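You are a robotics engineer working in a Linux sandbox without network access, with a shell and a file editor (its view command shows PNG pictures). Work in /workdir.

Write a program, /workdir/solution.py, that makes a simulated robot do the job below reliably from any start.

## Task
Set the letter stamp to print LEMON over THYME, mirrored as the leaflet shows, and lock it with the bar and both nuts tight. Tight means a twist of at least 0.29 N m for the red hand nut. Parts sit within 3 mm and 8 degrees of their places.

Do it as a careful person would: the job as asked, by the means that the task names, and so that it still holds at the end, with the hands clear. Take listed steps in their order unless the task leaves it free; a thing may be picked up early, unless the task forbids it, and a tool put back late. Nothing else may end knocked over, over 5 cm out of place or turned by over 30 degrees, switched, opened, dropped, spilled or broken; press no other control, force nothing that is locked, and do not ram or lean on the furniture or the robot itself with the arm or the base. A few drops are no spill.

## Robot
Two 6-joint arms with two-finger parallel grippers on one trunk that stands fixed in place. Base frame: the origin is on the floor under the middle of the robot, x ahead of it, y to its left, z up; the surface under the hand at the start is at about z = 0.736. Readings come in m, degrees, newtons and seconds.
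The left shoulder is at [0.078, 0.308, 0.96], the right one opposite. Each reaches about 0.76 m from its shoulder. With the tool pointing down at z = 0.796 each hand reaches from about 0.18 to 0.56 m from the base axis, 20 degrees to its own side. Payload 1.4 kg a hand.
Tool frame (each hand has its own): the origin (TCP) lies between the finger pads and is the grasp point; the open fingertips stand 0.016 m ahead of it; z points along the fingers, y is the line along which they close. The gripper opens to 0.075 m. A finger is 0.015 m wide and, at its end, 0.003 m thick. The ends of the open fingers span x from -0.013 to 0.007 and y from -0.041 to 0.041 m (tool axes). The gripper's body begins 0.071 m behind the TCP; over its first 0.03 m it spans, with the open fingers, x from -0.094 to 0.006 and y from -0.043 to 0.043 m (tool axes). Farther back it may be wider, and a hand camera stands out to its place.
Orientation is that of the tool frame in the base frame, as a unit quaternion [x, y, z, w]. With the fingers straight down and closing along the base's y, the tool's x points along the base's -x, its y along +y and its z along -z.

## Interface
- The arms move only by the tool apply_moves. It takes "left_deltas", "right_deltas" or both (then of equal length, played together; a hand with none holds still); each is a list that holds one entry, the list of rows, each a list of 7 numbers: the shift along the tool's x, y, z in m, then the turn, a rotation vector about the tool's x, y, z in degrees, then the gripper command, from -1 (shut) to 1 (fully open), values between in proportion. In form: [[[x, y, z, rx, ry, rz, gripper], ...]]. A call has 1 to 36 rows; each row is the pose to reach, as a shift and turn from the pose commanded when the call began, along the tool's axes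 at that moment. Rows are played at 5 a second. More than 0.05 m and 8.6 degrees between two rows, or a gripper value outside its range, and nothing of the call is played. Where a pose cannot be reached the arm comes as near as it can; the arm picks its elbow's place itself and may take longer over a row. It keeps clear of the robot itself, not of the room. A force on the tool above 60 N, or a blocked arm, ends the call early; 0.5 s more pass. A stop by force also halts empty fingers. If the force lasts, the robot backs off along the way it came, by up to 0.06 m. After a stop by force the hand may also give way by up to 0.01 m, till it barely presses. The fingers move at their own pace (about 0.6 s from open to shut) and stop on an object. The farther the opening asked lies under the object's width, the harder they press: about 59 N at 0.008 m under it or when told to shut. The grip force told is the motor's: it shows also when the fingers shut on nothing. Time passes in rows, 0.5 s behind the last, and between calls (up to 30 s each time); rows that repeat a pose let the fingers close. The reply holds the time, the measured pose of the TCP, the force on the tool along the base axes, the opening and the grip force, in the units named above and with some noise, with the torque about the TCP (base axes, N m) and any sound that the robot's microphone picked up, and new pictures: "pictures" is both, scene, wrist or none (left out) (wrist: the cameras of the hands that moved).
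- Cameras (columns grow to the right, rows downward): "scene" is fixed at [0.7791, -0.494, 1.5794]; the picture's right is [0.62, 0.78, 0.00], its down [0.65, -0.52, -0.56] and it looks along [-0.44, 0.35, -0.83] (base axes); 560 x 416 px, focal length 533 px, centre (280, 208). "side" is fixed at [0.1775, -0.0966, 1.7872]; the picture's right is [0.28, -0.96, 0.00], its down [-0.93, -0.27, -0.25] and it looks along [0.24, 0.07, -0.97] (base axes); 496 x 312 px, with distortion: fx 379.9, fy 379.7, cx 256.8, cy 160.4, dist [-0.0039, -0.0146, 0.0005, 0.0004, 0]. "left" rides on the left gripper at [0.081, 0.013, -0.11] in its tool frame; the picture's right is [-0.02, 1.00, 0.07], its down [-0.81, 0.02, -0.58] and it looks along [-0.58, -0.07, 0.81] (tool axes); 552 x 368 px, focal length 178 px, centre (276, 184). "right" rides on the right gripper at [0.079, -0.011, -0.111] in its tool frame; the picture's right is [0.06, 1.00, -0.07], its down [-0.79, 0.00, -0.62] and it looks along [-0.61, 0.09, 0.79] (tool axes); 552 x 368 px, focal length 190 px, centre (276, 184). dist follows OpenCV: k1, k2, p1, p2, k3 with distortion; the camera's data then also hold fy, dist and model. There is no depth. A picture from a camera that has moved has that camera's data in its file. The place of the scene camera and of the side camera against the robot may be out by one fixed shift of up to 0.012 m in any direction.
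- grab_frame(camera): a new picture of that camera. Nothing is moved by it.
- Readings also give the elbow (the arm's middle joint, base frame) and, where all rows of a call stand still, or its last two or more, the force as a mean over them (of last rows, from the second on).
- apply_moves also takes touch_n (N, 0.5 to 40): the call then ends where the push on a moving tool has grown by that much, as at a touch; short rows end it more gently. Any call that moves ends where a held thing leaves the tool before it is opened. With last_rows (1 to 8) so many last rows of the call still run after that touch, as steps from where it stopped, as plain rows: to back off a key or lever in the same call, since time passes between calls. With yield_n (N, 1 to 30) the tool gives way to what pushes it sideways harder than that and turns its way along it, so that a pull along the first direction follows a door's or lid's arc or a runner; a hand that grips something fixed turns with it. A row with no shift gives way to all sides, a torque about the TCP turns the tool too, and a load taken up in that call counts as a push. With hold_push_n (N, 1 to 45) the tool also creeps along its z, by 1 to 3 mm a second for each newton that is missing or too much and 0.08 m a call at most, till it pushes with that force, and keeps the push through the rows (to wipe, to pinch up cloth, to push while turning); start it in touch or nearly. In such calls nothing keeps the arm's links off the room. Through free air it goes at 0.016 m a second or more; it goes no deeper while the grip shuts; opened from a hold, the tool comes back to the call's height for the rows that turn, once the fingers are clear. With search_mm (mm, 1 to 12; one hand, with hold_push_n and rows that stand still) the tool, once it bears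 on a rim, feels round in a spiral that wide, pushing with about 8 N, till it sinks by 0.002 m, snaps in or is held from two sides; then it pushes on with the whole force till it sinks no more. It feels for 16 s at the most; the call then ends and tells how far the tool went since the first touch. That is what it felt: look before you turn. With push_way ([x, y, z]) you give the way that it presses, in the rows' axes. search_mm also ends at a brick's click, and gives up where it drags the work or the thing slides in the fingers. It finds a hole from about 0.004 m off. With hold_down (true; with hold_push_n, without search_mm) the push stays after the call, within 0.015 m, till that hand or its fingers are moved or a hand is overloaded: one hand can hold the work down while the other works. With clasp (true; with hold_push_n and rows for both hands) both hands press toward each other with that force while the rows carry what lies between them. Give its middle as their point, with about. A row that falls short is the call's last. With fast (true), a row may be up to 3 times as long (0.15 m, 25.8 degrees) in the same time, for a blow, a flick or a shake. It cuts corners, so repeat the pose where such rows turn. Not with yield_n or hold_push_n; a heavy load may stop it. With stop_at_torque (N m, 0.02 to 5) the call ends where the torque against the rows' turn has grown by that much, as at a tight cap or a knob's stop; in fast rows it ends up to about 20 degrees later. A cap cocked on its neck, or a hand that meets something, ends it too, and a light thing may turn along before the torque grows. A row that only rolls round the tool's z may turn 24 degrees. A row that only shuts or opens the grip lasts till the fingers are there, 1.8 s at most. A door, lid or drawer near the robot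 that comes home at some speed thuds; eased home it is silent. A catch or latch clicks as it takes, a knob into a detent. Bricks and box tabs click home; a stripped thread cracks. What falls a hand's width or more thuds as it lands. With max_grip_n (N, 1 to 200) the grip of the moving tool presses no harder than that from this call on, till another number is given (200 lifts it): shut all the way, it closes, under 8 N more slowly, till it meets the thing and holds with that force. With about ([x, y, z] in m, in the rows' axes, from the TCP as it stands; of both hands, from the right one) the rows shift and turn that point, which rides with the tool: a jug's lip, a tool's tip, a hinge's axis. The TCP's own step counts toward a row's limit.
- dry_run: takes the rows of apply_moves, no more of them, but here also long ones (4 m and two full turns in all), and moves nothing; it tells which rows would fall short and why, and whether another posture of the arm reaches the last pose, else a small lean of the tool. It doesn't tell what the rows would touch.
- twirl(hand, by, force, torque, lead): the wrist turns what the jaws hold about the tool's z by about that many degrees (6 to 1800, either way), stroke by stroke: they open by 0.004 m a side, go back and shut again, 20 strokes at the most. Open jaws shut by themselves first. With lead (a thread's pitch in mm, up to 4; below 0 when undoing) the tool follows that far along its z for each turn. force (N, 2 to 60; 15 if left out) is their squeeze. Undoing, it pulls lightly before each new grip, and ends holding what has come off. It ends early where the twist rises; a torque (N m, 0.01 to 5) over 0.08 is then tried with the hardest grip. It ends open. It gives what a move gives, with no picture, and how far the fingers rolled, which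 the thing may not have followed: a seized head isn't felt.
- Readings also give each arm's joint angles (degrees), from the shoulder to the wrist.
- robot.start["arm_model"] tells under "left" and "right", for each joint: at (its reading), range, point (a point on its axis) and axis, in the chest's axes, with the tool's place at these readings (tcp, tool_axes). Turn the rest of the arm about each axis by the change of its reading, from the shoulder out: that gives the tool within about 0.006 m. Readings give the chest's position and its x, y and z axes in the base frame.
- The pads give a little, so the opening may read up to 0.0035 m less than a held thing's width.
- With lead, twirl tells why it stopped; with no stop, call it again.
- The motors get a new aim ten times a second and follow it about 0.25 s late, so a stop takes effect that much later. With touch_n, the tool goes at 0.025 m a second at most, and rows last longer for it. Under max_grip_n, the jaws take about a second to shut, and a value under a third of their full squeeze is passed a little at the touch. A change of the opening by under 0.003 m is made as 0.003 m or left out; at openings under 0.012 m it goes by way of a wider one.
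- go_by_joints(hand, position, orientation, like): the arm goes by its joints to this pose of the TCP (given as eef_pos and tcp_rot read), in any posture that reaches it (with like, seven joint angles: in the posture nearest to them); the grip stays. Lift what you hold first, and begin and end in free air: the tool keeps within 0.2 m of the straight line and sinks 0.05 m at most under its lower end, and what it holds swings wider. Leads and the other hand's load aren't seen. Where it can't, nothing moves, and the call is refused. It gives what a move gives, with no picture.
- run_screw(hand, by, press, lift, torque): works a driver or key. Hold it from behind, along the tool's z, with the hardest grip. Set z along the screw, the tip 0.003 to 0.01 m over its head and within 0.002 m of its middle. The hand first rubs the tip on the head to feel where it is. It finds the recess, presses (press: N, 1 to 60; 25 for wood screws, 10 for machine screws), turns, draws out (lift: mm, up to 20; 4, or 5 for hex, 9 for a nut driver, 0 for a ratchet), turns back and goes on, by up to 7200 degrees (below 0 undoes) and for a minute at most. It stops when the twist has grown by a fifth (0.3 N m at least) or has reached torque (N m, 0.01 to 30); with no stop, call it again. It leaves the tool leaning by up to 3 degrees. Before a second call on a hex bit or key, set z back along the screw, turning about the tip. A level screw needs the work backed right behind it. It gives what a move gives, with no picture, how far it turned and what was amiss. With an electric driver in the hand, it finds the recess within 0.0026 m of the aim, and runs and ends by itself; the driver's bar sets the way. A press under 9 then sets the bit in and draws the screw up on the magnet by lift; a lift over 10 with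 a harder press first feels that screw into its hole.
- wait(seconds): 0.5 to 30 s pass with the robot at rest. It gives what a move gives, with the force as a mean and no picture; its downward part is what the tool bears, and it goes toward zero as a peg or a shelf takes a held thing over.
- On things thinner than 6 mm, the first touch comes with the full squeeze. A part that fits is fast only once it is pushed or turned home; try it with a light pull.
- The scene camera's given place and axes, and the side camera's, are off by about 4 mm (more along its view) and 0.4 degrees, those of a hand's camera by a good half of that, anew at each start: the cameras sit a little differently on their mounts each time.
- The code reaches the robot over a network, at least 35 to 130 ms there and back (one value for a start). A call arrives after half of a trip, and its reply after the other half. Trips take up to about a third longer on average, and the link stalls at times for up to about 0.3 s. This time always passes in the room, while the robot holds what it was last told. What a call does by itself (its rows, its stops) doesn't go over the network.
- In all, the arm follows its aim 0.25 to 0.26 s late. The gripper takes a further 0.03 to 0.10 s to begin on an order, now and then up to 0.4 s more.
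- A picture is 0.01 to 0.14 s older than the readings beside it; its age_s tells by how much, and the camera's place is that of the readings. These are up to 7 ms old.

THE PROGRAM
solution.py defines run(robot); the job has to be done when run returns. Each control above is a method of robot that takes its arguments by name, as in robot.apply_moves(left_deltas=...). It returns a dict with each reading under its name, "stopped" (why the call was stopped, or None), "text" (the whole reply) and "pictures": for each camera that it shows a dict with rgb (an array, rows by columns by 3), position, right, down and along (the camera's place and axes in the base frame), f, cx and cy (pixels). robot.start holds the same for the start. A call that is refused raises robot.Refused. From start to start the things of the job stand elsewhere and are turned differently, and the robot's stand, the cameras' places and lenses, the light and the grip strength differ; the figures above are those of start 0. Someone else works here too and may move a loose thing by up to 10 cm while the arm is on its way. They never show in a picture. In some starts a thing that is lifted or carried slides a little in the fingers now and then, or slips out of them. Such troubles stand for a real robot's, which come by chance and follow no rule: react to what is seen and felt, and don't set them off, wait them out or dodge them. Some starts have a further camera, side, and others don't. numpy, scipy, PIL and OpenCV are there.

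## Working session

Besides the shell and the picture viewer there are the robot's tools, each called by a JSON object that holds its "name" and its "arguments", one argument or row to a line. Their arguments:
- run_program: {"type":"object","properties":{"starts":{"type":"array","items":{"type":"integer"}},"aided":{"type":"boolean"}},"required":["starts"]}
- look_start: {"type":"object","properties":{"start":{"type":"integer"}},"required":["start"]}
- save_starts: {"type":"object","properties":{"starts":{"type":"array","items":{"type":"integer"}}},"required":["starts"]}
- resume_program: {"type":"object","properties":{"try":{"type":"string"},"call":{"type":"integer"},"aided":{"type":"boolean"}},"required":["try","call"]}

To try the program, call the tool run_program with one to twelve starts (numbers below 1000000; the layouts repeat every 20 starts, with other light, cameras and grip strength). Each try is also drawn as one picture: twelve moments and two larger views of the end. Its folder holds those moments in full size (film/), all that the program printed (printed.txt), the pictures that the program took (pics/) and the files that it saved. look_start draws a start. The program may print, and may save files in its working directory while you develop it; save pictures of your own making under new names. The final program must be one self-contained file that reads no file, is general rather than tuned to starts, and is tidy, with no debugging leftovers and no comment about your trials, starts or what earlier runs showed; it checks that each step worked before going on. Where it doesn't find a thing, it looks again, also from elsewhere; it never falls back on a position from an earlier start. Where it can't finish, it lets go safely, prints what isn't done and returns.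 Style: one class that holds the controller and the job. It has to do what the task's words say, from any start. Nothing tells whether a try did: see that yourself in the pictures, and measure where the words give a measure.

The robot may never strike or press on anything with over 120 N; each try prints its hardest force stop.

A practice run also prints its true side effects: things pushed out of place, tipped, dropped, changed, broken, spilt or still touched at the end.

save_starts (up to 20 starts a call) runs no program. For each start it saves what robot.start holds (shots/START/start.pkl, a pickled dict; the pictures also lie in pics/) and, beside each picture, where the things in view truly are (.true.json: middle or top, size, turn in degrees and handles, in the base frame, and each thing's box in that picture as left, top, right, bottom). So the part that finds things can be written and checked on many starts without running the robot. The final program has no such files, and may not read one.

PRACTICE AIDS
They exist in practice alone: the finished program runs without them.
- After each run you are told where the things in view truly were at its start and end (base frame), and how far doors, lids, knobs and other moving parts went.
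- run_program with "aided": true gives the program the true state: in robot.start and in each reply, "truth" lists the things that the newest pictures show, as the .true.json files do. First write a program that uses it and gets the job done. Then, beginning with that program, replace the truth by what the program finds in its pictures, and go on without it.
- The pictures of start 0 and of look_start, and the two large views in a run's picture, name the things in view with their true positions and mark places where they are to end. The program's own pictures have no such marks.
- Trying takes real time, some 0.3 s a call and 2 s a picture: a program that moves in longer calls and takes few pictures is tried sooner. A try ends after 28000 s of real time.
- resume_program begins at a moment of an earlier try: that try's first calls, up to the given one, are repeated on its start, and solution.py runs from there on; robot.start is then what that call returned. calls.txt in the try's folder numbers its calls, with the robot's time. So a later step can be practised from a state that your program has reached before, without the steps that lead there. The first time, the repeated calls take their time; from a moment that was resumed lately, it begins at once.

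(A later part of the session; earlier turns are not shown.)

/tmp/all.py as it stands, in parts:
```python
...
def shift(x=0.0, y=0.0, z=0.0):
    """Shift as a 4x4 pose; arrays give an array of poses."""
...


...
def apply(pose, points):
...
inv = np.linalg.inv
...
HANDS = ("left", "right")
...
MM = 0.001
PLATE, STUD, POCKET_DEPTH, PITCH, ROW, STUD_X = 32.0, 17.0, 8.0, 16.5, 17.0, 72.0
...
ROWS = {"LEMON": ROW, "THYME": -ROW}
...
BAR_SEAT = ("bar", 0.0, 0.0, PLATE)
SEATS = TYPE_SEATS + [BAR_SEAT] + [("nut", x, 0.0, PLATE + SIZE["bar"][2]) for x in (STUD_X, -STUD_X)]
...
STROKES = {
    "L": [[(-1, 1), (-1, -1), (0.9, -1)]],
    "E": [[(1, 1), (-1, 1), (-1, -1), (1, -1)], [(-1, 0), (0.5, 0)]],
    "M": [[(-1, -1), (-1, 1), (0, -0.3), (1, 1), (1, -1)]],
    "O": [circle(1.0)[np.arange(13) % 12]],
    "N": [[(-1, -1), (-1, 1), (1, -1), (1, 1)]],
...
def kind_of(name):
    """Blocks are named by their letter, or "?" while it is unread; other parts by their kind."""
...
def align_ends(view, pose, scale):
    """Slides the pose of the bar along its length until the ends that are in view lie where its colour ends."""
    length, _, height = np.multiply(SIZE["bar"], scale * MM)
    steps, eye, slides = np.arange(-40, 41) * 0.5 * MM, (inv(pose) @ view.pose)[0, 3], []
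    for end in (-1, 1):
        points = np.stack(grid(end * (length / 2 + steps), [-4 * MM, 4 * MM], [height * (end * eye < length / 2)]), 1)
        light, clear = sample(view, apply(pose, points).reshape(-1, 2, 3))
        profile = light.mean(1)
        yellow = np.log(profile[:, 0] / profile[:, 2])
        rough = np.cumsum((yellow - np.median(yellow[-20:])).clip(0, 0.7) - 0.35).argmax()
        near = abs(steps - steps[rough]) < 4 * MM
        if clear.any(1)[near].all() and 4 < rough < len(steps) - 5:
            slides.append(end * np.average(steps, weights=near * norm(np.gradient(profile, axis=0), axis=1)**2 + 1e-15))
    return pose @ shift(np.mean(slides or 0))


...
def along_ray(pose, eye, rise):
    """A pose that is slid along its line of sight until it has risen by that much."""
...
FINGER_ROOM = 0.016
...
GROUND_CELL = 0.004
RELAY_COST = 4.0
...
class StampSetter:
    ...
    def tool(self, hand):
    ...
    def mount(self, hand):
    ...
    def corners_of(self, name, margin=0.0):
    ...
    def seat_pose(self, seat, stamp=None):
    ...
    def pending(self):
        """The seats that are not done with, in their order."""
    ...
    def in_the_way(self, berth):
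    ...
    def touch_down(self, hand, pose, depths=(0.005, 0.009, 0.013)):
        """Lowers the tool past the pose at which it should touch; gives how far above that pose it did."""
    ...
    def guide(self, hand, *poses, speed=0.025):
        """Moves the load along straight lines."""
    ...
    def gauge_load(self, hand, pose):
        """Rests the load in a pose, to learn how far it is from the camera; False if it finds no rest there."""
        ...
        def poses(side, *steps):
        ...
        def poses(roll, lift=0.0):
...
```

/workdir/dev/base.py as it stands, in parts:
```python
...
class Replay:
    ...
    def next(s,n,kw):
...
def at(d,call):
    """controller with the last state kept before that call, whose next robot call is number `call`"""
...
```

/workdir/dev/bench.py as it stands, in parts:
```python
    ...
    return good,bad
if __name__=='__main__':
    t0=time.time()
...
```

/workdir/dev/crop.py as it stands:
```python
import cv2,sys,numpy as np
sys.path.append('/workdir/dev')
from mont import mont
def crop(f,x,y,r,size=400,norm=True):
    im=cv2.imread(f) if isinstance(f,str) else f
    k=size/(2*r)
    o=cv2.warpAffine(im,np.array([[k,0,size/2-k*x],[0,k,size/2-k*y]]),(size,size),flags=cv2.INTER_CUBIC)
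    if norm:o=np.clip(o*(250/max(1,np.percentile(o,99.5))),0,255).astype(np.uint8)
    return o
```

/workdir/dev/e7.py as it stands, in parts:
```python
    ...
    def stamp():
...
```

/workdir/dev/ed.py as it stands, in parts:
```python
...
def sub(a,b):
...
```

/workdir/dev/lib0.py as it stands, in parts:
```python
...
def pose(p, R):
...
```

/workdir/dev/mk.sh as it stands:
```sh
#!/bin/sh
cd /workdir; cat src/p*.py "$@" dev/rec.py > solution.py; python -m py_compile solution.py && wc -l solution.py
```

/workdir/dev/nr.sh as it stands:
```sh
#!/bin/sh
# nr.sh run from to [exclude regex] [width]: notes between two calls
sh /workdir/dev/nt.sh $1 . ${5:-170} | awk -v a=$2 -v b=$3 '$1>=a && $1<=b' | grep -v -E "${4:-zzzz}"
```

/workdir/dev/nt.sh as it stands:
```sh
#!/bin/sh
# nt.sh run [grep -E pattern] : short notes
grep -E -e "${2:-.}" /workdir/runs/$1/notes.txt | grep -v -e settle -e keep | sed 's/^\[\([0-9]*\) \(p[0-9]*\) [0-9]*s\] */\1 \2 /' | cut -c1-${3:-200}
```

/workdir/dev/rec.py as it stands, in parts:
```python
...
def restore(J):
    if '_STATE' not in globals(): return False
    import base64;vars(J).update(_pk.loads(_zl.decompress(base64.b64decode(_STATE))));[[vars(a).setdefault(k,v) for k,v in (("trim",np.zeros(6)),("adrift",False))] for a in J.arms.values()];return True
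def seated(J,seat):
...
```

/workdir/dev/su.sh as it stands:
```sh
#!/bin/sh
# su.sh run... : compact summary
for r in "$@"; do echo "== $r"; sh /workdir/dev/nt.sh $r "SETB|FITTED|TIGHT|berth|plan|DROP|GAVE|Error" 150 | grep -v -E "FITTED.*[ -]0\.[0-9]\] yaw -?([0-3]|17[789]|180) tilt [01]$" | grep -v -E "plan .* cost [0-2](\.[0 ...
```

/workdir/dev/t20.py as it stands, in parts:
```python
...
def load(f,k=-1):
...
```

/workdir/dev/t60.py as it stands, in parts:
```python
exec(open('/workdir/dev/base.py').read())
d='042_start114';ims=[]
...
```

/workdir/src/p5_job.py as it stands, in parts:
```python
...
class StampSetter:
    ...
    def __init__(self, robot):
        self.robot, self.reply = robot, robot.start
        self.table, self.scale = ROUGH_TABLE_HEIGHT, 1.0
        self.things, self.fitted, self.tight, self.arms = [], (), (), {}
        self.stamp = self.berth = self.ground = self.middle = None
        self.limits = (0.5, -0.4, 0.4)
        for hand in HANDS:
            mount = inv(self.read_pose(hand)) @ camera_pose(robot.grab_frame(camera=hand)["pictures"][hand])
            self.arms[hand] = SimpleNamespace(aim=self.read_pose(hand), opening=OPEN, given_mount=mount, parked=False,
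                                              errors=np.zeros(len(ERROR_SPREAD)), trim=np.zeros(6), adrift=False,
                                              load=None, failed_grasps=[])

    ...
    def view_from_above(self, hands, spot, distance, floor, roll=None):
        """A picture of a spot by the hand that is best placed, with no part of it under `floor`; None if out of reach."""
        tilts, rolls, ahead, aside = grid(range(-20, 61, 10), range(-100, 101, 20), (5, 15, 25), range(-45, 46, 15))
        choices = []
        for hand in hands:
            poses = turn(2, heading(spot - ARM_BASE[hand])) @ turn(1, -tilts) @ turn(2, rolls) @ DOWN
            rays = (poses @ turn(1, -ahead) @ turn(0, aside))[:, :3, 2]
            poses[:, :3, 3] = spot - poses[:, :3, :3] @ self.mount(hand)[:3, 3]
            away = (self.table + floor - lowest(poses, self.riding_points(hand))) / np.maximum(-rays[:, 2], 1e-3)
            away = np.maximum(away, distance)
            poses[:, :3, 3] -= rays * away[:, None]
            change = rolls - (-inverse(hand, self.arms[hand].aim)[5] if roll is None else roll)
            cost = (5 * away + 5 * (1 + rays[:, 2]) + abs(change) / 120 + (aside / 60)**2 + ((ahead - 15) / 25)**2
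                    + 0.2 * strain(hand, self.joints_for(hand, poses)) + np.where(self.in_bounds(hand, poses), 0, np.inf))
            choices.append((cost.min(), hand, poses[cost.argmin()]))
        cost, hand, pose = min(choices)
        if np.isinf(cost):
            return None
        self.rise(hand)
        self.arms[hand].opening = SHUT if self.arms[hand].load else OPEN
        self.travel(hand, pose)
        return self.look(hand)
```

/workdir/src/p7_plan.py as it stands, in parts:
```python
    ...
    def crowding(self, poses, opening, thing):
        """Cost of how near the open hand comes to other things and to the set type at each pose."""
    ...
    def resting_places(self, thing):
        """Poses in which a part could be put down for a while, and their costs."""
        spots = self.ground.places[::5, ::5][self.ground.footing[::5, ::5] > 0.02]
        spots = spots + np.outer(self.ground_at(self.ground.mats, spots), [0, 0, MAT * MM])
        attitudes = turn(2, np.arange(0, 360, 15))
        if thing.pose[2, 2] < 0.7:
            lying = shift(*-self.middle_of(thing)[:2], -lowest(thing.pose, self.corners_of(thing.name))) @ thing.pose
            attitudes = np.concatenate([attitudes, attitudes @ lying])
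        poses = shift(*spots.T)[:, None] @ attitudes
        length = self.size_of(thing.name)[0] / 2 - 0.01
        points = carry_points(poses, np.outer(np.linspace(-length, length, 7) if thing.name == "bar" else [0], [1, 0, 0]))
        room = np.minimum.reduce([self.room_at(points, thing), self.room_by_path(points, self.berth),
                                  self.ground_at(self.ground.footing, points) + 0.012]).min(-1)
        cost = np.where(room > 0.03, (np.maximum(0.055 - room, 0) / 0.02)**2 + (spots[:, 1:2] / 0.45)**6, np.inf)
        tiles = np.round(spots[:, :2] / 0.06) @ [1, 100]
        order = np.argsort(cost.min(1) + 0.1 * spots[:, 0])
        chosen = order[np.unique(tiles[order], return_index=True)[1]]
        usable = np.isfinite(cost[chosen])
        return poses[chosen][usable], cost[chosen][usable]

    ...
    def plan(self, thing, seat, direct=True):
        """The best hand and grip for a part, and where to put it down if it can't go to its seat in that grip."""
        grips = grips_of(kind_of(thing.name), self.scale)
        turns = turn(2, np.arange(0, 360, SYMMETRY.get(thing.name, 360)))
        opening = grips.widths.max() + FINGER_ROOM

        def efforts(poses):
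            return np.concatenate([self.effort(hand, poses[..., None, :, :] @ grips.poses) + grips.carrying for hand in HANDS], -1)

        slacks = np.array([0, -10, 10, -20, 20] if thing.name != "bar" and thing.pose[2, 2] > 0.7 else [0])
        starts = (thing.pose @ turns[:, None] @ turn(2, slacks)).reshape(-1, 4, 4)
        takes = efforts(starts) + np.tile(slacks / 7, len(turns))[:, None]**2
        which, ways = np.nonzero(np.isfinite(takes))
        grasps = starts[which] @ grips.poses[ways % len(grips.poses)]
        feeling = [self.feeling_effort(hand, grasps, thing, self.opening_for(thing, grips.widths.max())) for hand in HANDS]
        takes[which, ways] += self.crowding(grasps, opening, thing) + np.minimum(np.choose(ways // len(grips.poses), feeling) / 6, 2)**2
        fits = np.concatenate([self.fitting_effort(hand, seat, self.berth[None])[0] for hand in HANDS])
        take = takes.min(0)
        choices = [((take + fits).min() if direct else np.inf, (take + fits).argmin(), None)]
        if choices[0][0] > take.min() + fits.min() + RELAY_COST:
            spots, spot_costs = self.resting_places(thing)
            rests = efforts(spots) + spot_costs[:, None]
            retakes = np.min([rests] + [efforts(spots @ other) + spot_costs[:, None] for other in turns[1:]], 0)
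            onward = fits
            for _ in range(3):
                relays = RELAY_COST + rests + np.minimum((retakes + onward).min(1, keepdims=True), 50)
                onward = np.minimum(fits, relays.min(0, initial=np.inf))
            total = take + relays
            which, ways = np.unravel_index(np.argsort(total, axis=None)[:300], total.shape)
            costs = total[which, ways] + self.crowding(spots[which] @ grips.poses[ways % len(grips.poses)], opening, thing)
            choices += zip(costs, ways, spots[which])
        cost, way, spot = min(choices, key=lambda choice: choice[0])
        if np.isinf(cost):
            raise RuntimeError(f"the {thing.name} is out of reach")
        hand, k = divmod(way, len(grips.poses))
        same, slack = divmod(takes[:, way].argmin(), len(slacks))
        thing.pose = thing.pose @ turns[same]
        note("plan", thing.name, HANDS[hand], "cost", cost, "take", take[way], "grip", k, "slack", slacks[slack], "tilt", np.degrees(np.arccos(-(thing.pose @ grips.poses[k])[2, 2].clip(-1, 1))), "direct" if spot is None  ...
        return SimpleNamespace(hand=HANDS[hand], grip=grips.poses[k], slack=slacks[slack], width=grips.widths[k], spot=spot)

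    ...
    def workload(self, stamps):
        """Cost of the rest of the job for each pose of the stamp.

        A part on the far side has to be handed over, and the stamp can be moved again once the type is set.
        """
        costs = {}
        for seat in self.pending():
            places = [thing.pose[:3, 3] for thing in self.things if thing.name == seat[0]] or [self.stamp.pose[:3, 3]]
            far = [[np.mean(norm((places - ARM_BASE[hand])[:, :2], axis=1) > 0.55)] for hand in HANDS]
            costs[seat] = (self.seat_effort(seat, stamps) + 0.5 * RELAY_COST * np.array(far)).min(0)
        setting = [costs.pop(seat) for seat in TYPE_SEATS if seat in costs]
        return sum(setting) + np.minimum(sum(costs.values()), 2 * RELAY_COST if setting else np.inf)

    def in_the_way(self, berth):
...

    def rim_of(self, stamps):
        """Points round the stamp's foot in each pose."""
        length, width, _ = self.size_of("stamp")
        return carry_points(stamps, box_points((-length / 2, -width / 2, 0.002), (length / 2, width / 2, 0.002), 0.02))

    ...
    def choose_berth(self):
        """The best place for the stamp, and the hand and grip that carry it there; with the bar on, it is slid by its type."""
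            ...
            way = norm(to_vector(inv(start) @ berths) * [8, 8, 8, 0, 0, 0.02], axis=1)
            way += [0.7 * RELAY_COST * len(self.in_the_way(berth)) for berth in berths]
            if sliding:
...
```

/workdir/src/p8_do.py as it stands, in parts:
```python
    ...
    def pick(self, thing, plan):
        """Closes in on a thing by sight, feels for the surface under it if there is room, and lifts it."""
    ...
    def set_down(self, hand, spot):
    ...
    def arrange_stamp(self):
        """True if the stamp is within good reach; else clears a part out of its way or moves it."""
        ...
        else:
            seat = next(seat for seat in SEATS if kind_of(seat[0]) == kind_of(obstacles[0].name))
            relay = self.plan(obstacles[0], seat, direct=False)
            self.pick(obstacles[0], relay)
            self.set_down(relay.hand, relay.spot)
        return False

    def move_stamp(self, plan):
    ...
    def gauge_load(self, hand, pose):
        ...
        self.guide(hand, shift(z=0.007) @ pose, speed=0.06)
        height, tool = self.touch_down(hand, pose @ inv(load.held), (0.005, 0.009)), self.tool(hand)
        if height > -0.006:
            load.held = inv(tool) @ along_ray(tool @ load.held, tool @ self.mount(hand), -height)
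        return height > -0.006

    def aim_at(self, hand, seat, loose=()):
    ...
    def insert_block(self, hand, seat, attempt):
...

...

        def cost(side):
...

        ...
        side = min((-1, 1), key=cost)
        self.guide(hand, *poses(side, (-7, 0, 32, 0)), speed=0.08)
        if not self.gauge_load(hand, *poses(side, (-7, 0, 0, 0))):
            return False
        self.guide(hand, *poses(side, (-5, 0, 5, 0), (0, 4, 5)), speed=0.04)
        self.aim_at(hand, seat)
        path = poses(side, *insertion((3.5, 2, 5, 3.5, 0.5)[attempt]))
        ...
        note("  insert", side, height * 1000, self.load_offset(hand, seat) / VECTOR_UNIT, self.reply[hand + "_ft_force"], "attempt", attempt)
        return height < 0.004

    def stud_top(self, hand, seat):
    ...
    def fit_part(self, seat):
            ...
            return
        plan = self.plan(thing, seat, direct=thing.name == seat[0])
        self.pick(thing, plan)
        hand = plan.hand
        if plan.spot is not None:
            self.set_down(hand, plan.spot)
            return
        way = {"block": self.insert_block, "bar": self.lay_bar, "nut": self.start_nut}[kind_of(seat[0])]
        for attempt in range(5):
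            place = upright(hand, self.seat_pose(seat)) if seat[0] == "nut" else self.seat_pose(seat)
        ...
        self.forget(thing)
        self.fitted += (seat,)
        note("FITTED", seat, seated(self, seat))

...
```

View /workdir/dev/a.png

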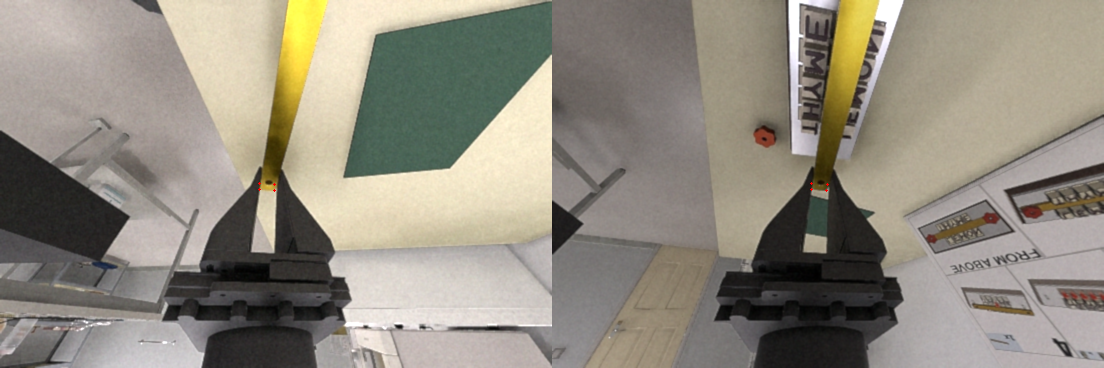

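```bash
cd /workdir; cat > /tmp/e5.py <<'E'
exec(open('/workdir/dev/ed.py').read())
sub('''        rough = np.cumsum((yellow - np.median(yellow[-20:])).clip(0, 0.7) - 0.35).argmax()
''','''        level = max(np.median(yellow[-20:]) + 0.35, 0.6 * min(np.median(yellow[10:35]), 2))
        rough = np.cumsum((yellow - level).clip(-0.35, 0.35)).argmax()
''')
E
python /tmp/e5.py; python dev/t60.py; cat > dev/map.py <<'E'
# map.py run call... : the believed table
exec(open('/workdir/dev/base.py').read())
def draw(J,extra=()):
    k=3;g=J.ground;im=np.dstack([(g.footing*4000).clip(0,160)+60]*3).astype(np.uint8);im[g.mats>0,0]//=2;im[g.mats>0,2]//=2
    im=cv2.resize(im,None,fx=k,fy=k,interpolation=cv2.INTER_NEAREST)
    def px(p): return np.round((((p[...,:2]-J.middle)/GROUND_CELL*[1,-1])+len(g.mats)//2+.5)*k).astype(np.int32)
    for t in list(J.things)+list(extra):
        c=(0,0,255) if t.trust>.3 else (255,0,0) if t.trust>0 else (255,255,0)
        cv2.polylines(im,[cv2.convexHull(px(apply(t.pose,J.corners_of(t.name))))],True,c,1)
        if t.trust>0: cv2.putText(im,t.name[:2],tuple(px(t.pose[:3,3])+[7,0]),0,.4,c,1)
    return im[:,130:600]
if __name__=='__main__':
    ims=[]
    for c in sys.argv[2:]:
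        J=at(sys.argv[1],int(c)+1);ims.append(draw(J,[SimpleNamespace(name='stamp',pose=J.berth,trust=0)] if J.berth is not None else []))
    cv2.imwrite('/workdir/dev/a.png',np.hstack(ims))
E
python dev/map.py 042_start117 152 623
```

```text
fit [ 0.01  0.23  0.11  0.04  0.11 -0.23]
ends [ 0.26 -0.    0.   -0.   -0.   -0.  ]
fit [ 0.    0.39  0.01  0.01  0.06 -0.13]
ends [-0.03 -0.    0.   -0.    0.    0.  ]
```

View /workdir/dev/a.png

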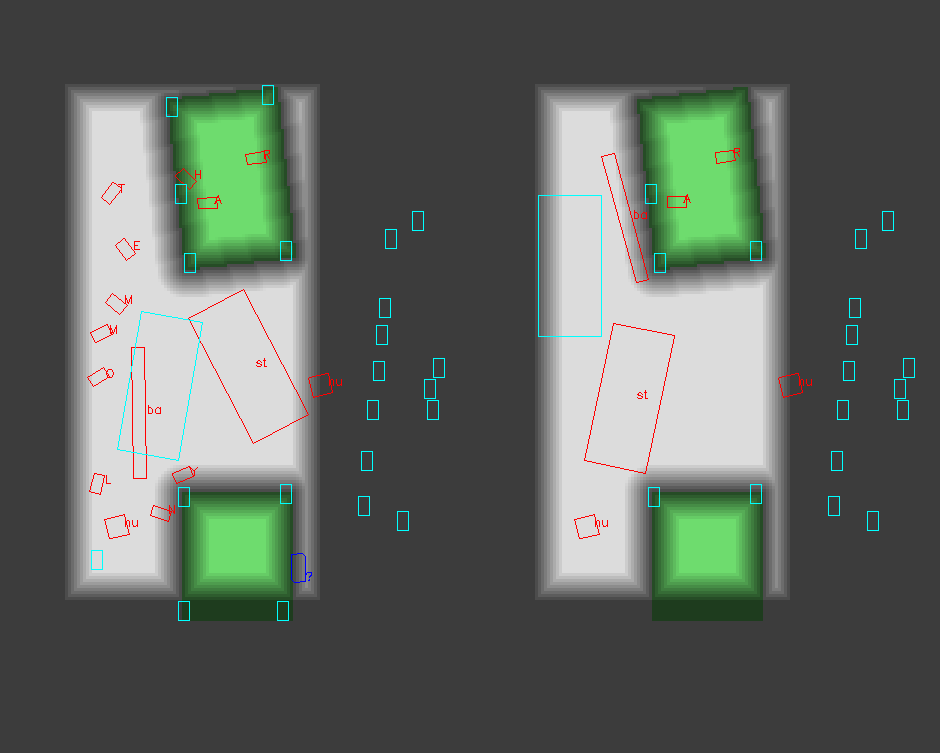

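```bash
cd /workdir; sh dev/su.sh 042_start111 | tail -32
```

```text
== 042_start111
65 p34 berth 13.92 work [11.5] [0.39 -0.07] -70 from [0.46 -0.18] -39.29 right 44 []
83 p38 berth 7.59 work [11.6] [0.39 -0.07] -67.75 from [0.39 -0.07] -67.75 None 0 []
119 p47 plan E left 4.63 take 0.27 grip 70 tilt 30 [0.5 -0.04]
181 p62 plan M right 5.33 take 0.77 grip 98 tilt 40 [0.34 0.12]
306 p92 plan T left 4.34 take 0.12 grip 42 t20 [0.32 0.12]
396 p114 plan Y right 3.66 take 0.13 grip 15 t19 direct
449 p127 SETBACK a part was not in its seat
478 p137 plan ? right 9.39 take 0.03 grip 59 t9 [0.33 0.11]
506 p144 plan ? left 9.28 take 0 grip 22 tilt 0 [0.49 0.05]
532 p151 plan ? left 9.28 take 0 grip 22 tilt 0 [0.49 0.05]
559 p158 plan ? left 9.28 take 0 grip 22 t0 [0.49 0.05]
585 p165 plan ? left 9.28 take 0 grip 22 t0 [0.49 0.05]
611 p172 plan ? left 9.28 take 0 grip 22 t0 [0.49 0.05]
638 p179 plan ? left 9.28 take 0 grip 22 t0 [0.49 0.05]
665 p186 plan ? left 9.33 take 0 grip 22 t0 [0.49 0.05]
693 p193 plan ? left 9.33 take 0 grip 22 t0 [0.49 0.05]
719 p200 plan ? left 9.33 take 0 grip 22 t0 [0.49 0.05]
745 p207 plan ? left 9.33 take 0 grip 22 t0 [0.49 0.05]
770 p214 plan ? left 9.33 take 0 grip 22 t0 [0.49 0.05]
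798 p221 plan ? left 9.33 take 0 grip 22 t0 [0.49 0.05]
824 p228 plan ? left 9.28 take 0 grip 22 t0 [0.49 0.05]
851 p235 plan ? left 9.28 take 0 grip 22 t0 [0.49 0.05]
875 p241 GAVE UP there were too many setbacks
```

```bash
cd /workdir; sh dev/nr.sh 042_start111 396 478 "confirm|near" 130; python dev/tr.py 042_start111 Y,H,stamp 114 130 | cut -c1-120;  python dev/tr.py 042_start111 Y,A 137 160 | awk 'NR%3==0' | cut -c1-120
```

```text
396 p114 at (-1,12,0;2)
396 p114 plan Y right cost 3.66 take 0.13 grip 15 slack 0 tilt 19.98 direct
403 p116 touch 4.27 pressed 9.27 [-0.6 -0.3 11.5]
407 p117 grip 14.1 14.9 54.2 [-0.42 0 -0.4]
409 p118 load 0.73 [-1.4 -0.01 0.05 -0.01 -0.01 0] 0.76 0.39
411 p119 load 0.84 [0.27 0.2 0.08 -0 -0.01 0] 0.88 0.39
411 p119 stamp [0.74 0.76] 0.9 [3.3 0.05 0.47 -0.04 -0.72 0.35]
414 p119 touch -4.39 pressed 0.61 [-3.4 -2.6 4.4]
415 p119 touch -3.94 pressed 5.06 [4.2 2.6 9.7]
417 p120 stamp [0.45 0.72] 0.89 [6 3.8 0.38 -0.18 0.14 1.7]
421 p120 insert -1 13.88 [5.2 2.1 10.2 0.68 -1.8 0.09] [-1.6 1.2 26.1] attempt 0
424 p121 load 0.81 [1.7 0.38 -0.05 -0 0.01 0.01] 0.87 0.22
424 p121 stamp [0.46 0.74] 0.89 [15.4 2.3 -0.19 -0.11 -0.55 2.6]
427 p121 touch 0.62 pressed 5.62 [-0.1 1.8 11.2]
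429 p122 stamp [0.22 0.39 0.39] 0.87 [12.3 2.8 2.2 0.28 0.96 -0.6]
432 p122 insert 1 1.23 [2.6 3.4 -0.01 0.95 -1 -0.17] [1 3.1 15.1] attempt 1
438 p123 stamp [0.3 0.67] 1 [25.1 3.9 -0.21 -0.14 -0.6 -0.27]
438 p123 letter not read None
440 p124 stamp [0.5 0.51 0.51] 1 [-3.8 -0.36 -0.99 0.65 0.22 -0.06]
440 p124 letter not read 0
442 p125 stamp [0.59 0.59] 0.98 [-1.4 0.7 0.5 0.79 -0.07 0.23]
442 p125 letter not read 70
444 p126 stamp [0.64 0.63] 0.99 [2.3 -0.86 -0.17 0.04 -0.49 -0.37]
444 p126 letter not read -70
446 p127 stamp [0.68 0.68] 0.96 [2.5 1 0.13 0.04 -0.69 0.22]
449 p127 SETBACK a part was not in its seat
452 p128 load 0.29 [-0.74 -0.71 0.01 -0.01 -0 0] 0.29 0.08
454 p128 touch -1.26 pressed 3.74 [-9.1 -6 8.6]
463 p130 at (!Y -3,13,-0;14;T90)
465 p131 at (!Y -1,13,-0;2;T90)
467 p132 at (13,9,-0;2)
469 p133 at (6,18,0;2)
471 p134 at (FALSE)
474 p135 at (-6,12,0;1)
476 p136 at (-7,15,-0;2)
478 p137 at (-7,13,-0;2)
478 p137 plan ? right cost 9.39 take 0.03 grip 59 slack 0 tilt 9.96 [0.33 0.11]
114 stamp[402,-94,767] 111/0 H[393,-115,782] -69/0 Y[577,-114,759] 26/0
118 stamp[402,-94,767] 111/0 H[393,-115,782] -69/0 Y[579,-113,827] 26/0
119 stamp[402,-94,767] 111/0 H[393,-115,782] -69/0 Y[388,-102,825] -67/1
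120 stamp[406,-100,767] 113/0 H[398,-121,782] -67/0 Y[390,-105,792] -67/18
121 stamp[415,-111,767] 115/0 H[408,-132,782] -65/0 Y[401,-115,825] -66/1
122 stamp[429,-132,767] 116/0 H[422,-153,782] -64/0 Y[405,-128,800] -57/52
123 stamp[429,-132,767] 115/0 H[421,-153,782] -65/0 Y[411,-133,781] -65/61
128 stamp[429,-132,767] 115/0 H[422,-153,782] -65/0 Y[493,-61,830] 29/60
129 stamp[429,-132,767] 115/0 H[422,-153,782] -65/0 Y[496,-58,750] -151/90
142 Y[345,95,816] 157/89 A[444,87,763] -104/0
149 Y[481,25,825] -178/90 A[444,87,763] -104/0
156 Y[477,27,819] -46/90 A[443,88,763] -105/0
```

```bash
cd /workdir; cat > dev/t61.py <<'E'
import glob,re,numpy as np,sys
R=[]
for f in sorted(glob.glob('/workdir/runs/'+sys.argv[1]+'/notes.txt')):
    t=pk=None
    for l in open(f):
        m=re.search(r' touch (\S+)',l)
        if m: t=float(m[1])
        if ' plan ' in l: t=np.nan
        if '  grip ' in l: pk=t
        m=re.search(r' insert \S+ (\S+) .*attempt (\d)',l)
        if m and m[2]=='0': R.append((pk,t,float(m[1])))
R=np.array(R);np.set_printoptions(precision=1,suppress=True)
print(len(R));print(np.nanpercentile(R,[0,1,5,25,50,75,95,99,100],axis=0).T);k=np.isfinite(R[:,0]);print(np.corrcoef(R[k,0],R[k,1])[0,1]);print(R[(R[:,2]>3)|(R[:,2]<-2)])
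E
python dev/t61.py '0[34][802]_*'
```

```text
166
[[-9.4 -7.1 -5.7 -3.1 -1.   1.2  5.3  6.7  7. ]
 [-6.  -5.7 -5.  -3.3 -1.5  0.5  2.8  3.6 19. ]
 [-5.4 -1.  -0.5  0.1  0.8  1.3  8.6 10.1 13.9]]
0.4843370308479866
[[ 0.3 -2.4  8.8]
 [-0.7 -2.9  7.7]
 [ 0.4 -2.5  8.4]
 [-3.2 -2.9  8. ]
 [-3.1 -3.5  6.7]
 [-4.8 -4.4  6.2]
 [-7.2 -5.2  9.1]
 [ 4.8 -1.1  6.9]
 [-1.6 -0.6  8.4]
 [ 2.4 -0.1  8.7]
 [ 2.7 19.  -5.4]
 [-2.  -2.6  8.1]
 [-3.4  0.2  9.3]
 [-1.7 -2.9  8.8]
 [ 4.3 -3.9 13.9]
 [ 2.5  1.9  8.9]
 [ 6.3  2.9  9.4]
 [ 6.7 -3.7 11.3]
 [ 0.2  2.5  7.5]
 [-3.4 -4.1  7.3]
 [ 0.8 -0.2  7.2]
 [ 2.3 -0.4  7.2]]
```

```bash
cd /workdir; cat > /tmp/e6.py <<'E'
exec(open('/workdir/dev/ed.py').read())
sub('''        self.guide(hand, *poses(side, (-7, 0, 32, 0)), speed=0.08)
        if not self.gauge_load(hand, *poses(side, (-7, 0, 0, 0))):
            return False
        self.guide(hand, *poses(side, (-5, 0, 5, 0), (0, 4, 5)), speed=0.04)
''','''        on_rim = self.seat_pose(seat) @ shift(-0.009, 0.005 * np.sign(seat[2]), POCKET_DEPTH * self.scale * MM)
        self.guide(hand, shift(z=0.032) @ on_rim, speed=0.08)
        if not self.gauge_load(hand, on_rim):
            return False
        self.guide(hand, shift(z=0.005) @ on_rim, *poses(side, (0, 4, 5)), speed=0.04)
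''')
sub('''        return height < 0.004
''','''        return abs(height) < 0.004
''')
sub('''        if height > -0.006:
            load.held = inv(tool) @ along_ray(tool @ load.held, tool @ self.mount(hand), -height)
        return height > -0.006
''','''        if abs(height) < 0.01:
            load.held = inv(tool) @ along_ray(tool @ load.held, tool @ self.mount(hand), -height)
        return abs(height) < 0.01
''')
sub('''self.touch_down(hand, pose @ inv(load.held), (0.005, 0.009)), self.tool(hand)''','''self.touch_down(hand, pose @ inv(load.held)), self.tool(hand)''')
E
grep -h -B3 " tap " runs/03[5-9]*/notes.txt runs/04*/notes.txt | grep -c touch; for f in runs/038*/notes.txt runs/04*/notes.txt; do awk '/plan (bar|nut)/{on=1} /FITTED/{on=0} on&&/  load /{n=0;g=1;s=""} on&&g&&/touch/{s=s" "$5} on&&g&&s!=""&&/stamp|load/{printf "%s |",s;g=0}' $f; done
```

```text
1211
 -1.84 | -1.59 | -2.68 -2.46 | 0.04 | -2.96 -3.07 | 3.11 | -1.59 | -2.29 -2.22 | 1.55 | -0.22 | -0.06 | -1.78 | -0.69 | 0.34 | -2.97 -3.09 | -0.48 | -1.15 | -3.01 -2.9 | -3.24 -3.64 | -4.05 -5.01 | -0.6 | -1.38 | -2.62 -2.85 | 0.42 | -0.77 | -3.45 -3.25 | -5.54 -5.65 | -1.34 | -3.52 -4.66 | -3.36 -3.38 | -3.48 -3.64 | -3.08 -2.7 | 0.81 | -0.88 | 1.92 | -0.49 | 0.15 | -4.25 -5.58 | 1.11 | 2.47 | 0.49 | -1.56 | 1.41 | 1.73 | 3.4 | 2.27 | -4.42 -4.91 | -1.95 | 6.02 | 0.84 | 0.31 | -0.11 | -0.08 | 6.95 | 0.71 | -0.09 | 0.02 | -0.02 | 7.87 | -0.17 | 0.04 | -0.76 | 0.25 | 6.76 | -0.07 | 0.23 | -0.21 | 0.13 | 6.65 | 0.98 | -0.34 | 0.48 | -0.27 | 6.58 | 1.06 | -0.63 | 0.03 | 0.88 | 5.73 | 1.48 | -0.04 | -0.01 | -0.86 | 6.69 | 0.87 | 0.2 | -0.67 | -0.11 | 5.89 | 0.78 | 0 | -0.32 | 0.53 | 7.01 | 1.02 | -0.44 | 0.55 | -0.7 | -0.94 | -5.89 -5.96 | -4.77 -4.87 | -1.4 | -2.96 -2.83 | -0.91 | 0.13 | -1.17 | 0.38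 | -4.12 -5.35 | -2.53 -2.56 | 6.13 | 2.52 | -0.13 | -0.03 | -1.7 | -1.1 | -2.96 -3.11 | 0.63 | -4.05 -4.42 | -0.72 |
```

```bash
cd /workdir; grep -c on_rim src/p8_do.py; grep -c "level = max" src/p3_vision.py; cat > /tmp/e6.py <<'E'
exec(open('/workdir/dev/ed.py').read())
sub('''        self.guide(hand, *poses(side, (-7, 0, 32, 0)), speed=0.08)
        if not self.gauge_load(hand, *poses(side, (-7, 0, 0, 0))):
            return False
        self.guide(hand, *poses(side, (-5, 0, 5, 0), (0, 4, 5)), speed=0.04)
''','''        on_rim = self.seat_pose(seat) @ shift(-0.009, 0.005 * np.sign(seat[2]), POCKET_DEPTH * self.scale * MM)
        self.guide(hand, shift(z=0.032) @ on_rim, speed=0.08)
        if not self.gauge_load(hand, on_rim):
            return False
        self.guide(hand, shift(z=0.005) @ on_rim, *poses(side, (0, 4, 5)), speed=0.04)
''')
sub('''        return height < 0.004
''','''        return abs(height) < 0.004
''')
sub('''        if height > -0.006:
            load.held = inv(tool) @ along_ray(tool @ load.held, tool @ self.mount(hand), -height)
        return height > -0.006
''','''        rests = -0.0065 < height < 0.01
        if rests:
            load.held = inv(tool) @ along_ray(tool @ load.held, tool @ self.mount(hand), -height)
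        return rests
''')
# relays grow dearer
sub('''        self.limits = (0.5, -0.4, 0.4)
''','''        self.limits, self.relays, self.burdens = (0.5, -0.4, 0.4), 0, {}
''')
sub('''        """The best hand and grip for a part, and where to put it down if it can't go to its seat in that grip."""
''','''        """The best hand and grip for a part, and where to put it down if it can't go to its seat in that grip.

        Putting down costs more each time, so that a part is not passed round for ever.
        """
''')
sub('''        opening = grips.widths.max() + FINGER_ROOM

''','''        opening, relay_cost = grips.widths.max() + FINGER_ROOM, RELAY_COST * max(self.relays, 1)

''')
sub("if choices[0][0] > take.min() + fits.min() + RELAY_COST:","if choices[0][0] > take.min() + fits.min() + relay_cost or not direct:")
sub("relays = RELAY_COST + rests + np.minimum((retakes + onward).min(1, keepdims=True), 50)","relays = relay_cost + rests + np.minimum((retakes + onward).min(1, keepdims=True), 12 * relay_cost)")
sub('''        if np.isinf(cost):
            raise RuntimeError(f"the {thing.name} is out of reach")
        hand, k = divmod''','''        hand, k = divmod''')
sub("slack=slacks[slack], width=grips.widths[k], spot=spot)","slack=slacks[slack], width=grips.widths[k], spot=spot, cost=cost)")
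sub('''        plan = self.plan(thing, seat, direct=thing.name == seat[0])
''','''        plan = self.plan(thing, seat, direct=thing.name == seat[0])
        if np.isinf(plan.cost):
            raise RuntimeError(f"the {seat[0]} can't be brought to its seat")
''')
sub('''            self.set_down(hand, plan.spot)
            return
''','''            self.set_down(hand, plan.spot)
            self.relays += 1
            return
''')
sub('''        self.fitted += (seat,)
''','''        self.fitted, self.relays, self.burdens = self.fitted + (seat,), 0, {}
''')
sub('''            seat = next(seat for seat in SEATS if kind_of(seat[0]) == kind_of(obstacles[0].name))
            relay = self.plan(obstacles[0], seat, direct=False)
            self.pick(obstacles[0], relay)
            self.set_down(relay.hand, relay.spot)
        return False
''','''            self.clear_away(obstacles[0])
        return False

    def clear_away(self, thing):
        """Moves a part out of the stamp's way; if that is much harder than was reckoned, the stamp's place is chosen anew."""
        seat = next(seat for seat in SEATS if kind_of(seat[0]) == kind_of(thing.name))
        plan = self.plan(thing, seat, direct=False)
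        if plan.cost > 5 * self.burden_of(thing):
            self.burdens[thing.name] = plan.cost / 3
        else:
            self.pick(thing, plan)
            self.set_down(plan.hand, plan.spot)
''')
sub("way += [0.7 * RELAY_COST * len(self.in_the_way(berth)) for berth in berths]","way += [sum(map(self.burden_of, self.in_the_way(berth))) for berth in berths]")
sub('''    def rim_of(self, stamps):
''','''    def burden_of(self, thing):
        """Cost of moving a thing out of the way; spare type is to stay where it is."""
        spare = thing.trust > 0.6 and thing.name in STROKES and thing.name not in "".join(ROWS)
        return self.burdens.get(thing.name, RELAY_COST * (50 if spare else 0.7))

    def rim_of(self, stamps):
''')
sub('''        return sum(setting) + np.minimum(sum(costs.values()), 2 * RELAY_COST if setting else np.inf)
''','''        locking = np.minimum(sum(costs.values()), costs.get(BAR_SEAT, np.inf) + 6 * RELAY_COST)
        return sum(setting) + np.minimum(locking, 2 * RELAY_COST if setting else np.inf)
''')
sub("and the stamp can be moved again once the type is set.","and the stamp can be moved again once the type or the bar is in.")
sub('''        cost = np.where(room > 0.03, (np.maximum(0.055 - room, 0) / 0.02)**2 + (spots[:, 1:2] / 0.45)**6, np.inf)
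''','''        cost = (np.maximum(0.055 - room, 0) / 0.02)**2 + (np.maximum(0.03 - room, 0) / 0.003)**2 + (spots[:, 1:2] / 0.45)**6
        cost[room < 0.021] = np.inf
''')
E
python /tmp/e6.py; cat > dev/t62.py <<'E'
exec(open('/workdir/dev/base.py').read())
def dry(J):
    J.relays,J.burdens=0,{}
    for t in J.things: t.checked=True
    class Go(Exception): pass
    def stop(*a): raise Go
    J.pick=J.move_stamp=stop
    for k in range(6):
        try:
            if J.arrange_stamp(): print('stay');break
        except Go: print('GO');break
for c in (80,153,624): J=at('042_start117',c);t=time.time();dry(J);print(time.time()-t)
J=at('042_start111',560);th=[t for t in J.things if t.name=='?' and t.trust>.5][0];J.berth=J.stamp.pose
for J.relays in (1,2,3): print(J.plan(th,J.pending()[0],False).spot[2,2])
E
python dev/t62.py
```

```text
0
1
berth 25.1 work [12.09] [0.54, -0.2] 80.0 from [0.65, -0.17] 117.74 right 321 ['L', 'O', 'N', 'bar']
plan L right cost 5.41 take 0.31 grip 43 slack 0 tilt 30.0 [0.45, -0.33]
GO
11.854372501373291
berth 16.7 work [12.09] [0.54, -0.2] 80.0 from [0.65, -0.17] 117.74 right 321 ['bar']
plan bar right cost 12.67 take 0.06 grip 33 slack 0 tilt 13.94 [0.43, 0.01]
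GO
11.914074420928955
berth 20.36 work [9.99] [0.46, -0.04] 90.0 from [0.54, -0.21] 78.19 right 136 ['bar']
plan bar left cost 21.57 take 0.15 grip 34 slack 0 tilt 22.0 [0.51, 0.13]
berth 24.48 work [28.48] [0.54, -0.21] 78.19 from [0.54, -0.21] 78.19 None 0 []
stay
5.8959879875183105
plan ? left cost 9.29 take 0.0 grip 22 slack 0 tilt 0.35 [0.49, 0.05]
-0.0028990773417174897
plan ? left cost 17.29 take 0.0 grip 22 slack 0 tilt 0.35 [0.49, 0.05]
-0.0028990773417174897
plan ? left cost 25.29 take 0.0 grip 22 slack 0 tilt 0.35 [0.49, 0.05]
-0.0028990773417174897
```

```bash
cd /workdir; cat > /tmp/e7.py <<'E'
exec(open('/workdir/dev/ed.py').read())
s=open('/workdir/src/p7_plan.py').read()
a=s.index("            rests = efforts(spots) + spot_costs");b=s.index("        cost, way, spot = min(choices")
sub(s[a:b],'''            rests = np.stack([efforts(spots @ other) for other in turns], 1) + spot_costs[:, None, None]
            onward = fits
            for _ in range(3):
                retakes = (rests + onward).reshape(len(spots), len(turns) * len(fits))
                relays = relay_cost + rests[:, 0] + np.minimum(retakes.min(1, keepdims=True), 12 * relay_cost)
                onward = np.minimum(fits, relays.min(0, initial=np.inf))
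            best = np.argsort((take + relays).min(1))[:300]
            spots, total, (same, later) = spots[best], (take + relays)[best], divmod(retakes[best].argmin(1), len(fits))
            costs = total.min(1) + self.crowding(spots @ holds[total.argmin(1)], opening, thing)
            costs += np.minimum(self.crowding(spots @ turns[same] @ holds[later], opening, thing), relay_cost)
            choices += zip(costs, total.argmin(1), spots)
''')
sub('''        opening, relay_cost = grips''','''        holds = np.concatenate([grips.poses] * len(HANDS))
        opening, relay_cost = grips''')
sub("grasps = starts[which] @ grips.poses[ways % len(grips.poses)]","grasps = starts[which] @ holds[ways]")
sub("np.inf) + 6 * RELAY_COST)","np.inf) + 8 * RELAY_COST)")
E
python /tmp/e7.py; python dev/t62.py
```

```text
berth 25.1 work [12.09] [0.54, -0.2] 80.0 from [0.65, -0.17] 117.74 right 321 ['L', 'O', 'N', 'bar']
plan L right cost 5.41 take 0.31 grip 43 slack 0 tilt 30.0 [0.45, -0.33]
GO
11.93468451499939
berth 16.7 work [12.09] [0.54, -0.2] 80.0 from [0.65, -0.17] 117.74 right 321 ['bar']
plan bar right cost 18.08 take 0.01 grip 32 slack 0 tilt 6.94 [0.43, 0.01]
berth 19.93 work [12.09] [0.54, -0.2] 80.0 from [0.65, -0.17] 117.74 right 321 ['bar']
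plan bar right cost 18.08 take 0.01 grip 32 slack 0 tilt 6.94 [0.43, 0.01]
GO
24.321374893188477
berth 20.36 work [9.99] [0.46, -0.04] 90.0 from [0.54, -0.21] 78.19 right 136 ['bar']
plan bar left cost 21.57 take 0.15 grip 34 slack 0 tilt 22.0 [0.51, 0.13]
berth 24.75 work [9.99] [0.46, -0.04] 90.0 from [0.54, -0.21] 78.19 right 136 ['bar']
plan bar left cost 21.57 take 0.15 grip 34 slack 0 tilt 22.0 [0.51, 0.13]
GO
6.516573667526245
plan ? left cost 9.29 take 0.0 grip 22 slack 0 tilt 0.35 [0.33, 0.15]
-0.0028990773417174897
plan ? left cost 17.29 take 0.0 grip 22 slack 0 tilt 0.35 [0.33, 0.15]
-0.0028990773417174897
plan ? left cost 25.29 take 0.0 grip 22 slack 0 tilt 0.35 [0.33, 0.15]
-0.0028990773417174897
```

```bash
cd /workdir; cat > dev/t63.py <<'E'
exec(open('/workdir/dev/base.py').read())
for c in (505,560):
    J=at('042_start111',c);th=[t for t in J.things if t.name=='?' and t.trust>.5][0];J.berth=J.stamp.pose;J.burdens={};print(th.pose[:3])
    for J.relays in (0,1,2):
        p=J.plan(th,J.pending()[0],False);th.pose=p.spot;print(p.spot[:3,2])
        if p.spot[2,2]>.9: break
E
python dev/t63.py;  sh dev/nr.sh 042_start111 478 560 "touch|load" 130 | head -24
```

```text
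[[ 0.    0.91  0.42  0.33]
 [ 0.    0.42 -0.91  0.12]
 [-1.    0.    0.    0.75]]
plan ? left cost 9.29 take 0.0 grip 22 slack 0 tilt 0.19 [0.33, 0.15]
[0.77 0.64 0.  ]
plan ? left cost 5.33 take 0.47 grip 18 slack 0 tilt 39.95 [0.3, 0.08]
[0. 0. 1.]
[[-0.    0.64 -0.77  0.49]
 [ 0.01 -0.77 -0.64  0.05]
 [-1.   -0.01 -0.    0.75]]
plan ? left cost 9.29 take 0.0 grip 22 slack 0 tilt 0.35 [0.33, 0.15]
[ 0.77  0.64 -0.  ]
plan ? left cost 5.34 take 0.48 grip 72 slack 0 tilt 40.17 [0.3, 0.08]
[0. 0. 1.]
478 p137 near R 0.02 [[R 0.57]]
478 p137 at (-7,13,-0;2)
478 p137 plan ? right cost 9.39 take 0.03 grip 59 slack 0 tilt 9.96 [0.33 0.11]
481 p138 confirm ? [0.81 0.81] 0.9 0.98 1 [0.02 -0.38 0.84 -0.13 -0 -0]
483 p139 confirm ? [0.65 0.47] 0.72 0.79 0.99 [-0.01 -0.59 0.2 0.05 -0 0]
488 p140 confirm ? [0.61 0.44] 0.68 0.51 0.99 [-0.01 0.52 -0.4 0.02 -0 -0]
490 p140 grip 14.4 14.9 54.2 [-1.4 0 0.75]
503 p143 confirm ? [0.29 0.76] 0.85 0.95 1 [0.01 3.1 -6.5 4.1 -0.01 -0]
506 p144 near ? 0.02 [[? 0.83]]
506 p144 at (!Y -8,8,-0;-42;T90)
506 p144 plan ? left cost 9.28 take 0 grip 22 slack 0 tilt 0 [0.49 0.05]
508 p145 confirm ? [0.82] 0.91 0.86 1 [-0.01 1.1 1.5 -0.18 0 -0]
510 p146 confirm ? [0.36] 0.4 0.9 1 [0 0.14 -2.1 0.3 -0 -0]
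515 p147 confirm ? [0.77] 0.86 0.92 1 [-0.01 -0.52 -1.4 -0.06 0.01 0]
517 p147 grip 14.4 14.9 53.9 [1.5 0 0.5]
530 p150 confirm ? [0.87] 0.96 0.94 1 [0.01 -0.13 -0.26 0.27 0 0]
532 p151 near ? 0.02 [[? 0.82]]
532 p151 at (!Y -5,12,-0;6;T90)
532 p151 plan ? left cost 9.28 take 0 grip 22 slack 0 tilt 0 [0.49 0.05]
534 p152 confirm ? [0.39] 0.44 0.98 1 [0 0.83 0.41 0.72 0 -0]
536 p153 confirm ? [0.37] 0.41 -0.48 1 [0 -0.6 -0.25 0.15 0 -0]
541 p154 confirm ? [0.74] 0.82 0.96 1 [0.01 0.2 -1.6 0.77 -0 -0]
543 p154 grip 14.4 14.9 54.5 [0.44 0 1.5]
557 p157 confirm ? [0.4] 0.45 0.85 1 [-0 1.3 -0.33 -0.25 -0 -0]
```

```bash
cd /workdir; sed -i 's/\[\[vars(a).setdefault/[vars(J).setdefault(k,v) for k,v in (("relays",0),("burdens",{}))];[[vars(a).setdefault/' dev/rec.py; sh dev/mk.sh
```

```text
2171 solution.py
```

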